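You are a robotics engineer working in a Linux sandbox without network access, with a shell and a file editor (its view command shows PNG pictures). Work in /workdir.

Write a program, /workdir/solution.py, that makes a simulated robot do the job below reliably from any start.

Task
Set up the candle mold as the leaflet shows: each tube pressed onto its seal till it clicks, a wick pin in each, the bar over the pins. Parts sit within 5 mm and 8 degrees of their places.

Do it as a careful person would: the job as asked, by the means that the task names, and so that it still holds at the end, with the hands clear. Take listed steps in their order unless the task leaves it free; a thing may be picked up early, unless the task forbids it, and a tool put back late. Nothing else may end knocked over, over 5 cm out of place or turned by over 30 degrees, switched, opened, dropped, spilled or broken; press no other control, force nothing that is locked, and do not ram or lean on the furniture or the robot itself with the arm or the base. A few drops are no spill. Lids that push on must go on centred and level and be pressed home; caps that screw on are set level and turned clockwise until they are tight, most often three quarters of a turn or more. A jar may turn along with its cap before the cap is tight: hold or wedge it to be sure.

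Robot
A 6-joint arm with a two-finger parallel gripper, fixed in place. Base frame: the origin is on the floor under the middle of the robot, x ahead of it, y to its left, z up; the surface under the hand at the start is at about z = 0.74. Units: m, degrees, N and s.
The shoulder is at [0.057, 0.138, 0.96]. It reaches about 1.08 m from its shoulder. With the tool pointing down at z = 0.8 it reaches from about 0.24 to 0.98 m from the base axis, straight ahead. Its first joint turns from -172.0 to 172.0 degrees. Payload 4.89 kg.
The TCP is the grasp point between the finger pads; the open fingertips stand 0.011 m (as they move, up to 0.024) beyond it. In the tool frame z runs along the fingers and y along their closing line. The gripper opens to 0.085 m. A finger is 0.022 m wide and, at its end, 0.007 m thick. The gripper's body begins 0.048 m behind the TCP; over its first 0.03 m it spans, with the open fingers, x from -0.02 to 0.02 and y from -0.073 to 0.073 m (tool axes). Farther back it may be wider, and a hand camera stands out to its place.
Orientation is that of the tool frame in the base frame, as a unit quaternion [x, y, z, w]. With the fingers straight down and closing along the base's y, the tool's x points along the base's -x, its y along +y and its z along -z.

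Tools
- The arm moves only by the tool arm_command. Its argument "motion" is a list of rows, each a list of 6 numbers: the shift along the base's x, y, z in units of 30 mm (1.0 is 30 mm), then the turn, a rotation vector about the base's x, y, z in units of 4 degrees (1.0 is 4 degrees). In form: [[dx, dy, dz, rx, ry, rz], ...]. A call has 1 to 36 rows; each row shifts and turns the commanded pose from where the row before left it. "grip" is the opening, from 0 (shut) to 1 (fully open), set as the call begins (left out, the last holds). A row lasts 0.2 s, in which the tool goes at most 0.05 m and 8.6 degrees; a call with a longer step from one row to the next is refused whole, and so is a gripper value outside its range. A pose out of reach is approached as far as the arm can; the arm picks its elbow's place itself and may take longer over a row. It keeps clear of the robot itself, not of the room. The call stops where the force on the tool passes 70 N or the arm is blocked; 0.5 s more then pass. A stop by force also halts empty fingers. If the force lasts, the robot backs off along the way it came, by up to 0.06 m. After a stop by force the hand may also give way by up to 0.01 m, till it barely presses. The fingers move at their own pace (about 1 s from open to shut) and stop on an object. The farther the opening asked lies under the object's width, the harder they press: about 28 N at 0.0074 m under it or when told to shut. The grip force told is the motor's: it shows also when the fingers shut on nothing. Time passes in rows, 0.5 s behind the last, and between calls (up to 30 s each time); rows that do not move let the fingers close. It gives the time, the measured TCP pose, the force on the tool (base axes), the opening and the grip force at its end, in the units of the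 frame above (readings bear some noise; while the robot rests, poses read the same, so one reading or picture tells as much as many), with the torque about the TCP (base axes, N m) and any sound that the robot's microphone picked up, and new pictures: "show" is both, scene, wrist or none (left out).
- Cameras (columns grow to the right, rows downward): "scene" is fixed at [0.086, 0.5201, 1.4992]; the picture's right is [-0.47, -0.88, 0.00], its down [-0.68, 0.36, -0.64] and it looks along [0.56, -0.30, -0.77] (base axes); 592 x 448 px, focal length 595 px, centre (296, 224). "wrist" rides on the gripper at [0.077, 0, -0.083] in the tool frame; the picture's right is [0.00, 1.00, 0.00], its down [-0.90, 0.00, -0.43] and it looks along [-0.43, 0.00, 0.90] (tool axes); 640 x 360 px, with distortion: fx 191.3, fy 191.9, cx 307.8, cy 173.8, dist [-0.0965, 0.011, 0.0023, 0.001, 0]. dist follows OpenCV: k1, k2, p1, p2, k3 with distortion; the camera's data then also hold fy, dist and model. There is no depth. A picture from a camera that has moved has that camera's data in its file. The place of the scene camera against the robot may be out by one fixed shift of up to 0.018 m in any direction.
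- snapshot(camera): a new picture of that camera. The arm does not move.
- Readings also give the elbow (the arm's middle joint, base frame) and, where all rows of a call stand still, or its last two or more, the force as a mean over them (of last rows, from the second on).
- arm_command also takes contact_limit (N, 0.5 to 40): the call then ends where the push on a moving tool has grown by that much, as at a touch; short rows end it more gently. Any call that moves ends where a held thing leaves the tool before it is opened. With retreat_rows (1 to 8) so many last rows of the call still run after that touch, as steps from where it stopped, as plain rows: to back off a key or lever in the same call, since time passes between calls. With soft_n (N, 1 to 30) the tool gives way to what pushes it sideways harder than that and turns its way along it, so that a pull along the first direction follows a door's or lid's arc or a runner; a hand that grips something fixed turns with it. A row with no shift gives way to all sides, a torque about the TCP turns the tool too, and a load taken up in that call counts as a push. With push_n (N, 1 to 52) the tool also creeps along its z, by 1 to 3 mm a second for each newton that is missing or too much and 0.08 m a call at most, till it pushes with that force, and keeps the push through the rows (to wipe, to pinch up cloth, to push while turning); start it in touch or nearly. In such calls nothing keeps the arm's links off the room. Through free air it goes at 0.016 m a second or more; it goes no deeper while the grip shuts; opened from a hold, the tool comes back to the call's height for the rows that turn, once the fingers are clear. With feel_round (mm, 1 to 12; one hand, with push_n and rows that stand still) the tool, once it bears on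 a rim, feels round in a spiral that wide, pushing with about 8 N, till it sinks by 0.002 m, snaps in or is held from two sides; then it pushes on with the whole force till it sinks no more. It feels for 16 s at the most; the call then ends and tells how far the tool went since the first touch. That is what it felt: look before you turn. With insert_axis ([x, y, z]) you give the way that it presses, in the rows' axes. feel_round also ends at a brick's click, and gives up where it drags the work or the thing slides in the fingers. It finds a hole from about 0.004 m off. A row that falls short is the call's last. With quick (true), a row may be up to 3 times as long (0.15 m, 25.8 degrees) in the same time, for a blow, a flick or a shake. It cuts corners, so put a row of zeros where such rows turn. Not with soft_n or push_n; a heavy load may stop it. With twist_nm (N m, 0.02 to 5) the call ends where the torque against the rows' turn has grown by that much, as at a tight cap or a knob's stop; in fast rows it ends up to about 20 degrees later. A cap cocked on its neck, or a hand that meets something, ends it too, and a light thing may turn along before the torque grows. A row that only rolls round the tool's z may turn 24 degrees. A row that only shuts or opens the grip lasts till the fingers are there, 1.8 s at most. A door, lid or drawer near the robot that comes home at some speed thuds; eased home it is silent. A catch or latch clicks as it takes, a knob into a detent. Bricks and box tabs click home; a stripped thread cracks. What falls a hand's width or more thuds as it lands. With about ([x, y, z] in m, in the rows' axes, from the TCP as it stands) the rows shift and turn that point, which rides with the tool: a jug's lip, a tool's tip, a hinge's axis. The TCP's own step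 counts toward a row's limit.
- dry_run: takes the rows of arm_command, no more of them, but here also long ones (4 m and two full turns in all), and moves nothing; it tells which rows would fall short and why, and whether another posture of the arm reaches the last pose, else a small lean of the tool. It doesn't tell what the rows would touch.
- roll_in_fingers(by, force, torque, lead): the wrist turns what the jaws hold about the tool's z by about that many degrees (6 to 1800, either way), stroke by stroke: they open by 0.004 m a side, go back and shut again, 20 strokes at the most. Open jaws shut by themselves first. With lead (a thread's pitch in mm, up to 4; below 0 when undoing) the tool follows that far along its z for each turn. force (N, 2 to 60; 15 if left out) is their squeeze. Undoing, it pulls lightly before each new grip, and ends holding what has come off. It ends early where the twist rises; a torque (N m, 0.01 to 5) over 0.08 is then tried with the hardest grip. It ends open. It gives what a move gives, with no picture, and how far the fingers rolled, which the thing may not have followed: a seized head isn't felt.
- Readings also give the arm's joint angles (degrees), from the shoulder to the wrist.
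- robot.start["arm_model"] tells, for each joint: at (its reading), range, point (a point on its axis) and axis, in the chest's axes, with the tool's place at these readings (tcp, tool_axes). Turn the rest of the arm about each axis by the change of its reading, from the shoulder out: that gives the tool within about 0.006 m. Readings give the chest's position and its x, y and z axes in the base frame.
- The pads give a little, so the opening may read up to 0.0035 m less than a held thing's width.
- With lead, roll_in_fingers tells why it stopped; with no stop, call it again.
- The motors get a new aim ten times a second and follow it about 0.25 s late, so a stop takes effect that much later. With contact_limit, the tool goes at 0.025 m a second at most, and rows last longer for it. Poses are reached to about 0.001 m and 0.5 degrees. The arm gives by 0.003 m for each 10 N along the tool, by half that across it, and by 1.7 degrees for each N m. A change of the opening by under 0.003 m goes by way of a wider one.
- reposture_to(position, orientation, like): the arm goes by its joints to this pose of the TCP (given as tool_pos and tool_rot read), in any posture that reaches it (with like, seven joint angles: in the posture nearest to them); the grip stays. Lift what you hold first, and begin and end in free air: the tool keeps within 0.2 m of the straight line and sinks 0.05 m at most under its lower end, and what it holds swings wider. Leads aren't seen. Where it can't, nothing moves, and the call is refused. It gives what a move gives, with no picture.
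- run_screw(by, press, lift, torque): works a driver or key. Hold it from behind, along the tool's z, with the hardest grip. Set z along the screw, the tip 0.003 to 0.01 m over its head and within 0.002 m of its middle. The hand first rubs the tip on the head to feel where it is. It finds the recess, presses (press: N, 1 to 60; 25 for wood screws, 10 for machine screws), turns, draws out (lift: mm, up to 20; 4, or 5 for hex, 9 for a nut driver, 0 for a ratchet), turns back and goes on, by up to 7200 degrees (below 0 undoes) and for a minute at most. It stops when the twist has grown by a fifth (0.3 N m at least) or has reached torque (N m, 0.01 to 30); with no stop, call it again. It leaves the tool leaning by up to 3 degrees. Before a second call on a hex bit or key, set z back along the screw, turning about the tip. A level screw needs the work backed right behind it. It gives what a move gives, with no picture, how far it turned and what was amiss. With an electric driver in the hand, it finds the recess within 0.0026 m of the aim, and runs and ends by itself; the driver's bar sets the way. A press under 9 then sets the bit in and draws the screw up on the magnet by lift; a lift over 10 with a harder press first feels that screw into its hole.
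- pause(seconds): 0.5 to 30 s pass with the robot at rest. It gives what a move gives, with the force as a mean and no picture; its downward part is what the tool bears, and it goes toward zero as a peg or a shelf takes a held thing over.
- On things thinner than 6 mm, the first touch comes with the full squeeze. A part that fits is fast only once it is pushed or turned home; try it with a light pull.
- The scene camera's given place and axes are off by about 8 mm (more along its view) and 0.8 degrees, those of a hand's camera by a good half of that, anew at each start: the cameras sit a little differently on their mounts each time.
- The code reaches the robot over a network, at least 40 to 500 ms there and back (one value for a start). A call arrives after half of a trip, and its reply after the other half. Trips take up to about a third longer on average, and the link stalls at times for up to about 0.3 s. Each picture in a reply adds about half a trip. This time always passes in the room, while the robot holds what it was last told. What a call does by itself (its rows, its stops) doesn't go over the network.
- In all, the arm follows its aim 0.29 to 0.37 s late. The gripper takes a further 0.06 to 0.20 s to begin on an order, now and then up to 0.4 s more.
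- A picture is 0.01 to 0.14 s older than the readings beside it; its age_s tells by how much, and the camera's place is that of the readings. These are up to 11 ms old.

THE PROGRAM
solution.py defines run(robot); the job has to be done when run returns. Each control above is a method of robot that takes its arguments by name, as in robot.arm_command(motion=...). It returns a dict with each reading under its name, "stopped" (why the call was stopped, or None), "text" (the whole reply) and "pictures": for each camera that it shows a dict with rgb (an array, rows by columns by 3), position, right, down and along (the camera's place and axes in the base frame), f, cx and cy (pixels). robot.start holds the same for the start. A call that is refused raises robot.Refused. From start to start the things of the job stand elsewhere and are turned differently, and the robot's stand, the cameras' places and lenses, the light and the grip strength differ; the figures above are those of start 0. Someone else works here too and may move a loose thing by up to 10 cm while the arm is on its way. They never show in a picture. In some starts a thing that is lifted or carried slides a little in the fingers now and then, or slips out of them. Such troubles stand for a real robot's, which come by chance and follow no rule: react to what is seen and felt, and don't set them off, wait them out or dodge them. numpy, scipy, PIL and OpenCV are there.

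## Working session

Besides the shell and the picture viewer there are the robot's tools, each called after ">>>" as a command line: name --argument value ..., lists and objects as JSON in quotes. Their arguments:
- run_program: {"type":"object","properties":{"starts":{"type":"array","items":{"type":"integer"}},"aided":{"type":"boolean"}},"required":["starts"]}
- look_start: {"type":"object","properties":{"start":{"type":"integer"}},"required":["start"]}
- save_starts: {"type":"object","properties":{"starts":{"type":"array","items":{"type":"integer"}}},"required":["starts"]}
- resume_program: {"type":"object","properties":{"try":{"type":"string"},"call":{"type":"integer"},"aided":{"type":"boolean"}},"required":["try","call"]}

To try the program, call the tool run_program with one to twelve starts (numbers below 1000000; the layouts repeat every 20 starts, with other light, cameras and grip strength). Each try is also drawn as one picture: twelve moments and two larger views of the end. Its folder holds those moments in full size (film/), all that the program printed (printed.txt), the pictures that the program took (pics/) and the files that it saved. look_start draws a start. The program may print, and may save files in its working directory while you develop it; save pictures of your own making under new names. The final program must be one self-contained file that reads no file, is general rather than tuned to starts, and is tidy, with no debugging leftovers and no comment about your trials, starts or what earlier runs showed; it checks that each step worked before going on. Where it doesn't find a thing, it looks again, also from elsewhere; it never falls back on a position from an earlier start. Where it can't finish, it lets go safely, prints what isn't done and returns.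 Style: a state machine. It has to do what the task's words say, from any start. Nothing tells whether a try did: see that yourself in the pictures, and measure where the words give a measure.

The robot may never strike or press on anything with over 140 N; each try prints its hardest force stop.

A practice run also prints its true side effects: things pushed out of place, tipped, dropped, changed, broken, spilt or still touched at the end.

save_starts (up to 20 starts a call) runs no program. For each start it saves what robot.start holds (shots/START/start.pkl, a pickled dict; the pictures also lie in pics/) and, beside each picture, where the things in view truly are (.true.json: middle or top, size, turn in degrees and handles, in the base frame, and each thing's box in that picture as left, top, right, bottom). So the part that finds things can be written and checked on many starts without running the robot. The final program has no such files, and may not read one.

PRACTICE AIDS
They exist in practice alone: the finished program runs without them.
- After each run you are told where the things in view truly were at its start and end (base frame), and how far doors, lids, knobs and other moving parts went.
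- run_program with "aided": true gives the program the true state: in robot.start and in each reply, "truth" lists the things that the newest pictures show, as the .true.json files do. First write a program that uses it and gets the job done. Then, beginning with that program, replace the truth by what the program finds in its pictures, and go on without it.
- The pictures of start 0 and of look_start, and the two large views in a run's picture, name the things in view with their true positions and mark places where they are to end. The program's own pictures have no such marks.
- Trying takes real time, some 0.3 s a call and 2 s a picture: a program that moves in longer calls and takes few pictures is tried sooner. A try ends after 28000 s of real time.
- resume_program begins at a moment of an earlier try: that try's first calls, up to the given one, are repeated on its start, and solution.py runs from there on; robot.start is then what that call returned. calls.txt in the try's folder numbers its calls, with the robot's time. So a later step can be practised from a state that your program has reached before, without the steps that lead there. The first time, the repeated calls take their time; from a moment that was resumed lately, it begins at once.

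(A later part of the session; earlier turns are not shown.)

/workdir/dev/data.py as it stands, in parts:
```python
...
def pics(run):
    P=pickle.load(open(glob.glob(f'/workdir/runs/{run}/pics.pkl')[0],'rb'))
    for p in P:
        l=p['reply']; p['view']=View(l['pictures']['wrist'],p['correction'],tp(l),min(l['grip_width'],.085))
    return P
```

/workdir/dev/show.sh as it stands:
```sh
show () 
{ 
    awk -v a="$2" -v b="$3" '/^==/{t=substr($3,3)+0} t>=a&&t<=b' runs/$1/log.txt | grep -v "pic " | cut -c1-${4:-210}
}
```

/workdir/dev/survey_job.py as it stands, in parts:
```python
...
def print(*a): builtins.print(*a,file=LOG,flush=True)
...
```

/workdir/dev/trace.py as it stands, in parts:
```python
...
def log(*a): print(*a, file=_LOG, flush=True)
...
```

```bash
cd /workdir && source dev/show.sh; show 013_start8 310 335 200 | tail -22; echo; show 013_start13 440 467 200 | tail -18
```

```text
   plan -> [0.0287, [911.9 234.9 837.8] y-90.0 t180.0]
== approach t=312.5 cpu=33 a wick pin in the six-sided tube
   plan -> [0.0287, [911.9 234.9 837.8] y-90.0 t180.0]
     #163 10 {'grip': 1.0} [910.8 232.8 876.8] err [-1.1 -2.1 -1. ] F [-0.4, -0.5, 0.8] g 0.0847  
       true [0.912, 0.235, 0.792] -47.0 0 in tool [-1.3 -1.2 85. ]
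   notice -> [wick pin [911.7 234.7 738.8] y-45.0 t0.0]
== grip t=316.4 cpu=35 a wick pin in the six-sided tube
     #165 1 {'grip': 0.2588235294117647} [910.7 232.9 876.9] err [-1.2 -2.  -0.9] F [0.1, 1.2, -0.3] g 0.0219  
       true [0.912, 0.235, 0.792] -47.0 0 in tool [-0.3 -0.1 82.5]
   fit [911.3 234.9 738.8] y-45.0 t0.0 seen [100. 100.] found [97. 88.]
     #169 10 {'contact_limit': 5} [911.9 234.7 838.4] err [ 0.6 -0.2  0.6] F [0.6, 0.0, -0.4] g 0.0219  
       true [0.912, 0.235, 0.792] -47.0 0 in tool [-0.3  0.1 46.5]
   fit [911.5 235.  738.8] y-45.0 t0.0 seen [100. 100.] found [97. 94.]
     #173 1 {'grip': 0.0} [911.2 235.1 837.4] err [-0.3  0.1 -0.4] F [0.1, 0.2, 0.6] g 0.0046  
       true [0.911, 0.235, 0.792] -47.0 0 in tool [ 0.1  0.3 45.4]
     #175 5 {} [911.5 236.1 849.3] err [-0.   1.1 -0.5] F [-0.3, 0.5, 0.0] g 0.0046  
== carry t=333.0 cpu=35 a wick pin in the six-sided tube
       true [0.911, 0.236, 0.804] -47.0 0 in tool [ 0.   0.6 45.2]
   held [ 0.3  0.1 46.6] -> (array([ 0.3,  0.2, 46.6]), array([0.2, 0. , 0. ]))  [100. 100.] found [97. 94.]
== recover t=334.0 cpu=36 a wick pin in the six-sided tube
     #177 1 {'grip': 0.2588235294117647} [911.5 236.  849.2] err [-0.   1.  -0.6] F [-0.3, 0.4, 0.0] g 0.0221  
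     #178 6 {} [911.1 235.1 904.7] err [-0.4  0.1  0.3] F [0.1, 0.1, -0.8] g 0.0221  

== choose t=449.9 cpu=33 a wick pin in the six-sided tube
   plan -> [1.1573, [ 658.5 -593.3  766. ] y-122.6 t180.0]
== approach t=449.9 cpu=34 the bar over the pins
   plan -> [1.1573, [ 658.5 -593.3  766. ] y-122.6 t180.0]
     #208 13 {'grip': 1.0} [ 659.  -593.2  878. ] err [0.5 0.1 0.1] F [-0.5, -1.1, -0.1] g 0.0848  
       true [0.68, -0.559, 0.747] -123.0 0 in tool [-40.6   0.4 131. ]
   notice -> [wick bar [ 680.2 -559.7  738.9] y-122.6 t0.0]
== grip t=455.2 cpu=35 the bar over the pins
     #210 1 {'grip': 0.49411764705882344} [ 658.9 -593.2  878.1] err [0.4 0.1 0.2] F [-0.6, -0.6, 0.1] g 0.0417  
     #211 9 {} [ 658.4 -593.7  784.7] err [-0.2 -0.4 -0.2] F [-0.1, -0.4, 0.2] g 0.0417  
       true [0.68, -0.559, 0.747] -123.0 0 in tool [-41.    0.5  37.6]
   fit [ 680.1 -559.7  738.9] y-122.6 t0.0 seen [100. 100. 100. 100.] found [ 98. 100. 100. 100.]
     #213 6 {'contact_limit': 5} [ 658.5 -593.9  766. ] err [ 0.  -0.5 -0. ] F [-0.1, -0.1, -0.2] g 0.0417  
       true [0.68, -0.559, 0.747] -123.0 0 in tool [-41.1   0.8  18.9]
   fit [ 680.  -559.7  738.9] y-122.6 t0.0 seen [100. 100. 100. 100.] found [ 80.  25. 100. 100.]
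== recover t=466.7 cpu=35 the bar over the pins
     #215 1 {'grip': 0.49411764705882344} [ 658.5 -593.9  766. ] err [ 0.  -0.5 -0. ] F [-0.4, 0.3, 0.2] g 0.0417  
     #216 12 {} [ 658.1 -593.3  903.8] err [-0.4  0.1 -0.1] F [-0.2, -0.2, 0.3] g 0.0417  
```

```bash
cd /workdir && cat > dev/t_slide.py <<'E'
import re,glob,sys,numpy as np
for f in sorted(glob.glob(f'/workdir/runs/{sys.argv[1]}*/log.txt')):
    st=None; ref=None; out=[]; ends=[]
    for l in open(f):
        if l.startswith('=='):
            st=l.split()[1]; what=l.split('cpu=')[1].split(None,1)[-1].strip()
            if st=='grip': ref=None
        m=re.match(r'\s+true \[(.*?)\] (\S+) (\S+) in tool \[(.*)\]',l)
        if m and st in('grip','carry','seat'):
            v=np.array(m[4].split(),float)
            if st!='grip' and ref is not None and np.linalg.norm(v-ref)>2.2: out.append(f'{st} {what[:22]} {ref}->{v} tilt {m[3]}')
            ref=v
    print(f.split('/')[-2],out)
E
python dev/t_slide.py 01; grep -h -B0 "contact_limit': 2.5.*stopped" runs/01[23]*/log.txt | sed 's/.*2.5} //' | awk '{print}' | cut -c1-110 | head -50; source dev/show.sh; show 013_start10 241 242 | grep true | head -3
```

```text
010_start0 []
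012_start1 []
012_start2 []
012_start3 []
012_start4 []
012_start5 []
012_start6 []
013_start10 ['seat the six-sided tube on  [-0.7 -0.1 25.7]->[-0.7 -0.  30.3] tilt 0', 'seat the square tube on its [ 0.8  0.3 27.3]->[-0.  -0.1 29.6] tilt 0', 'seat a wick pin in the roun [ 0.5  0.2 46.1]->[ 0.3  0.  51.2] tilt 0', 'seat a wick pin in the roun [ 1.3 -0.2 46.4]->[ 2.8 -0.  37.7] tilt 3', 'seat a wick pin in the roun [ 2.8 -0.  37.7]->[ 1.3  0.1 24.3] tilt 3', 'seat a wick pin in the roun [ 1.3  0.1 24.3]->[-3.2 -0.8 10.3] tilt 27']
013_start11 ['seat the square tube on its [ 0.4 -0.  26.5]->[ 0.5 -0.3 55.9] tilt 0', 'seat the square tube on its [ 0.5 -0.3 55.9]->[ 0.2 -0.2 46.4] tilt 0']
013_start12 []
013_start13 []
013_start7 []
013_start8 ['carry a wick pin in the six- [-1.2 -0.2 45.8]->[-1.2 -0.  53.6] tilt 0', 'carry a wick pin in the six- [ 0.3  0.5 45.3]->[ 0.3  0.4 50.5] tilt 0']
013_start9 []
[538.3 424.  857.9] err [ 0.6 -0.6 12.4] F [0.0, 0.2, 0.6] g 0.0043  stopped in row 4: the force on the tool c
--
[591.  371.3 858. ] err [ 0.5  0.1 11.6] F [0.3, -0.5, 0.3] g 0.004  stopped in row 4: the force on the tool c
--
[644.8 317.1 857.9] err [ 0.8 -1.1 12. ] F [-0.2, -0.7, 0.5] g 0.0041  stopped in row 4: the force on the tool
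--
[591.3 372.  852.5] err [ 0.7  1.  12.1] F [-0.7, 0.1, 0.5] g 0.0239  stopped in row 4: the force on the tool 
--
[573.  460.1 857.7] err [-0.3  0.3 11.6] F [0.0, 0.0, -0.4] g 0.004  stopped in row 4: the force on the tool c
--
[626.3 407.  857.8] err [ 0.3  0.4 12.3] F [0.5, 0.4, 0.8] g 0.0044  stopped in row 5: the force on the tool c
--
[679.8 354.  857.6] err [ 0.2  0.3 11.8] F [0.7, -0.5, 0.7] g 0.0046  stopped in row 4: the force on the tool 
--
[626.5 406.2 852.6] err [ 0.  -0.1 11.9] F [0.3, 0.2, 0.0] g 0.024  stopped in row 4: the force on the tool ch
--
[180.1 679.6 857. ] err [ 0.3  0.  11.6] F [0.2, 0.2, 0.0] g 0.0039  stopped in row 4: the force on the tool c
--
[255.5 679.3 858.5] err [ 0.8 -0.  12.1] F [1.2, -0.2, 0.3] g 0.0037  stopped in row 4: the force on the tool 
--
[329.9 678.6 858.1] err [ 0.2 -0.8 12.2] F [-0.9, -0.6, -0.2] g 0.0043  stopped in row 4: the force on the too
--
[256.5 679.  853. ] err [-0.  -0.2 12.4] F [0.0, 0.5, 0.4] g 0.0235  stopped in row 4: the force on the tool c
--
[714.4 391.1 857.5] err [-0.3  1.2 11.9] F [0.3, -0.6, 0.9] g 0.0039  stopped in row 5: the force on the tool 
--
[767.9 336.4 858.2] err [ 0.1 -0.1 11.8] F [1.0, 0.3, 0.4] g 0.0045  stopped in row 4: the force on the tool c
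--
[820.6 282.2 858.3] err [ 0.1 -0.8 13. ] F [-1.2, 0.6, 0.6] g 0.0044  stopped in row 4: the force on the tool 
--
[766.9 336.6 853.2] err [-0.1  0.5 12.5] F [1.0, -0.6, -0.2] g 0.0239  stopped in row 5: the force on the tool
--
[572.8 390.6 858. ] err [-0.1  1.  12.3] F [0.4, -0.1, 0.5] g 0.0044  stopped in row 4: the force on the tool 
--
[627.1 336.9 857.1] err [ 1.2  0.5 11.2] F [0.2, -0.6, -0.1] g 0.0042  stopped in row 4: the force on the tool
--
[678.4 284.4 857.7] err [-0.2  0.4 11.7] F [0.1, 0.1, 0.1] g 0.0042  stopped in row 5: the force on the tool c
--
[626.1 336.2 853.1] err [ 0.2  0.1 12.4] F [-0.6, -0.3, 0.6] g 0.0238  stopped in row 4: the force on the tool
--
[619.6 -20.2 862.8] err [-0.3  0.1 15.5] F [0.0, -0.3, -0.4] g 0.0041  stopped in row 3: the force on the tool
--
[619.9 -20.  862.7] err [-0.3  0.3 14.9] F [-0.3, -0.4, 0.0] g 0.0041  stopped in row 3: the force on the tool
--
[620.1 -19.9 863. ] err [ 0.1  0.4 16.2] F [0.7, 0.2, -0.2] g 0.0041  stopped in row 3: the force on the tool 
--
[619.6 -20.4 862.8] err [-0.2 -0.  15.9] F [0.2, 0.3, -0.1] g 0.0041  stopped in row 3: the force on the tool 
--
[624.1 -22.5 868.3] err [ 0.6 -0.5 17.9] F [0.2, -0.4, 0.0] g 0.004  stopped in row 9: the force on the tool c
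--
       true [0.62, -0.022, 0.903] -119.0 0 in tool [ 0.   0.2 45.8]
       true [0.62, -0.021, 0.894] -119.0 0 in tool [ 0.5  0.2 46.1]
       true [0.62, -0.021, 0.891] -113.0 0 in tool [ 0.3  0.  51.2]
```

```bash
cd /workdir && source dev/show.sh; show 013_start11 180 222.4 175 | sed -n '/== carry/,$p' | head -40; show 013_start10 100 209 175 | grep -E "==|true|held|stopped" | head -30
```

```text
== carry t=185.0 cpu=19 the square tube on its seal
       true [0.466, 0.57, 0.789] 39.0 0 in tool [ 0.4 -0.  26.5]
   held [ 0.1 -0.  27.7] -> (array([ 0.6, -0.1, 27.3]), array([-0. , -0.1,  0.1]))  [ 61.  57. 100.] found [100. 100. 100.]
     #84 28 {} [625.9 336.3 845.9] err [ 0.2  0.  -0.2] F [-3.6, -4.8, 0.4] g 0.0403 snap 
== seat t=193.1 cpu=19 the square tube on its seal
       true [0.626, 0.336, 0.79] 45.0 0 in tool [ 0.5 -0.3 55.9]
   held [ 0.6 -0.1 27.3] -> None  [ 64.  60. 100.] found [ 30.  42. 100.]
     #86 4 {'contact_limit': 5} [625.8 336.2 845.9] err [ 0.1 -0.1  7.8] F [0.5, -0.3, 0.3] g 0.0403  stopped in row 3: the force on the tool changed by as much as was asked; 
       true [0.626, 0.336, 0.79] 45.0 0 in tool [ 0.5 -0.3 55.9]
   held [ 0.6 -0.1 27.3] -> None  [ 64.  60. 100.] found [ 30.  38. 100.]
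     #88 6 {'contact_limit': 5} [625.8 336.2 845.9] err [ 0.1 -0.1 16.8] F [0.4, 0.7, 1.1] g 0.0403  stopped in row 3: the force on the tool changed by as much as was asked; t
     #89 11 {'contact_limit': 12} [625.8 336.2 845.5] err [ 0.   0.  41.4] F [0.0, 1.0, 0.5] g 0.0403  stopped in row 4: the force on the tool changed by as much as was asked;
     #90 11 {'contact_limit': 28} [626.  336.  835.5] err [ 0.2 -0.2 31.4] F [-0.9, -2.9, -6.5] g 0.0403  stopped in row 7: the force on the tool changed by as much as was ask
     #91 3 {} [626.  337.  845.3] err [0.  1.  3.2] F [0.6, 0.3, -0.8] g 0.0403 pop 
       true [0.626, 0.337, 0.799] 45.0 0 in tool [ 0.2 -0.2 46.4]
   held [ 0.6 -0.1 27.3] -> (array([ 0.1, -0.3, 46.1]), array([0. , 0.2, 0.2]))  [ 67.  65. 100.] found [100. 100. 100.]
     #93 5 {'contact_limit': 5} [625.8 336.1 860.1] err [-0.2  0.4  3.2] F [-0.2, 0.8, -0.9] g 0.0403  
       true [0.626, 0.336, 0.811] 44.0 0 in tool [ 0.1 -0.2 45.8]
   held [ 0.1 -0.3 46.1] -> (array([ 0.4,  0. , 46.4]), array([-0. ,  0.1,  0. ]))  [ 67.  62. 100.] found [100. 100. 100.]
     #101 4 {'contact_limit': 5} [625.8 336.  848.2] err [-0.2 -0.1  0. ] F [0.2, 0.2, -0.6] g 0.0403  
     #102 8 {'contact_limit': 12} [625.9 335.7 835.8] err [-0.1 -0.4 12.7] F [-1.0, 0.1, 0.7] g 0.0403 snap stopped in row 7: the force on the tool changed by as much as was a
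== release t=107.8 cpu=18 the round tube on its seal
       true [0.62, -0.02, 0.79] -120.0 0 in tool [ -1.8   0.8 113.7]
== choose t=112.8 cpu=19 the round tube on its seal
== approach t=112.8 cpu=19 the six-sided tube on its seal
       true [0.557, -0.215, 0.777] -24.0 0 in tool [ -2.9   0.5 103.2]
== grip t=117.0 cpu=21 the six-sided tube on its seal
       true [0.557, -0.215, 0.777] -24.0 0 in tool [-0.2  0.6 68.9]
       true [0.557, -0.215, 0.777] -24.0 0 in tool [ 0.2  0.6 27.1]
       true [0.557, -0.215, 0.778] -24.0 0 in tool [-0.6 -0.2 26. ]
== carry t=136.3 cpu=21 the six-sided tube on its seal
       true [0.557, -0.215, 0.789] -24.0 0 in tool [-0.7 -0.1 25.7]
   held [-0.2 -0.4 27.6] -> (array([-0.5, -0.7, 27.7]), array([0.1, 0.1, 0.1]))  [ 67.  64. 100.] found [ 90. 100. 100.]
== seat t=144.7 cpu=21 the six-sided tube on its seal
       true [0.621, 0.128, 0.815] 30.0 0 in tool [-0.7 -0.  30.3]
   held [-0.5 -0.7 27.7] -> (array([-0.2, -0.1, 31.7]), array([-0. ,  0.2, -0. ]))  [ 70.  64. 100.] found [ 86. 100. 100.]
       true [0.621, 0.129, 0.813] 30.0 0 in tool [-0.2  0.5 29.7]
   held [-0.2 -0.1 31.7] -> (array([-0.4,  0.5, 31.9]), array([-0.1,  0.1, -0. ]))  [ 70.  61. 100.] found [ 90. 100. 100.]
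     #75 8 {'contact_limit': 12} [620.2 129.8 819.4] err [-1.3  0.1 11.6] F [-0.5, 0.5, 1.5] g 0.0404 snap stopped in row 7: the force on the tool changed by as much as was as
== release t=161.8 cpu=22 the six-sided tube on its seal
       true [0.62, 0.13, 0.79] 30.0 0 in tool [ -0.4  -0.3 113.3]
== choose t=166.9 cpu=22 the six-sided tube on its seal
== approach t=166.9 cpu=22 the square tube on its seal
       true [0.653, -0.132, 0.777] -18.0 0 in tool [ -0.5   2.6 100.3]
== grip t=172.3 cpu=23 the square tube on its seal
       true [0.653, -0.132, 0.777] -18.0 0 in tool [ 0.4  0.7 69.2]
       true [0.653, -0.132, 0.777] -18.0 0 in tool [-0.6  0.6 27.2]
       true [0.654, -0.132, 0.778] -17.0 0 in tool [-0.1 -0.  26.4]
== carry t=191.7 cpu=23 the square tube on its seal
       true [0.653, -0.132, 0.788] -17.0 0 in tool [ 0.8  0.3 27.3]
   held [ 0.2 -0.7 28. ] -> (array([ 0.4, -0.5, 28.3]), array([ 0.1,  0.1, -0.1]))  [ 61.  55. 100.] found [ 82.  95. 100.]
```

```bash
cd /workdir && cat > dev/t_moves.py <<'E'
import pickle,glob,sys,json,numpy as np
np.set_printoptions(suppress=True,precision=3)
for f in sorted(glob.glob(f'/workdir/runs/{sys.argv[1]}*/pics.pkl')):
    P=pickle.load(open(f,'rb')); i=int(f.split('start')[1].split('/')[0])
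    T=[(t['name'],np.array(t['centre'])) for t in json.load(open(f'/workdir/shots/{i%20}/pics/000_scene.true.json'))['things']]
    known=[]; out=[]
    for k,p in enumerate(P):
        l=p['reply']
        for t in l.get('truth',[]):
            if not any(w in t['name'] for w in('wick','tube')): continue
            c=np.array(t['centre'])
            if not any(n==t['name'] and np.linalg.norm(c-q)<.008 for n,q in T):
                T.append((t['name'],c))
                if k>0 and l['grip_width']>.08 and c[2]<{'wick pin':.795,'wick bar':.75}.get(t['name'],.78):
                    out.append(f"  pic{k} t={l['clock']} {p['where'][-3:]} target={p['part'] and (p['part'][0],p['part'][1][:2,3])} new: {t['name']} {c} tilt {t['tilt']}")
    print(f.split('/')[-2]); print('\n'.join(out))
E
python dev/t_moves.py 01 | grep -v '^$'
```

```text
010_start0
  pic9 t=65.0 ['<module>', 'approach'] target=('six-sided tube', array([0.41 , 0.347])) new: six-sided mold tube [0.375 0.381 0.778] tilt 0
012_start1
012_start2
012_start3
012_start4
  pic17 t=110.0 ['<module>', 'approach'] target=('square tube', array([0.692, 0.58 ])) new: square mold tube [0.71  0.646 0.778] tilt 0
012_start5
012_start6
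013_start10
  pic9 t=65.4 ['<module>', 'approach'] target=('round tube', array([0.715, 0.001])) new: round mold tube [ 0.747 -0.044  0.778] tilt 0
013_start11
  pic48 t=318.1 ['search', 'overview', 'look_at'] target=('wick pin', array([0.784, 0.062])) new: wick pin [0.705 0.2   0.792] tilt 0
  pic72 t=488.9 ['search', 'overview', 'look_at'] target=('wick bar', array([0.377, 0.369])) new: wick bar [0.419 0.364 0.747] tilt 0
013_start12
013_start13
  pic30 t=208.7 ['search', 'overview', 'look_at'] target=('square tube', array([ 0.89 , -0.276])) new: square mold tube [ 0.784 -0.354  0.777] tilt 0
013_start7
013_start8
013_start9
```

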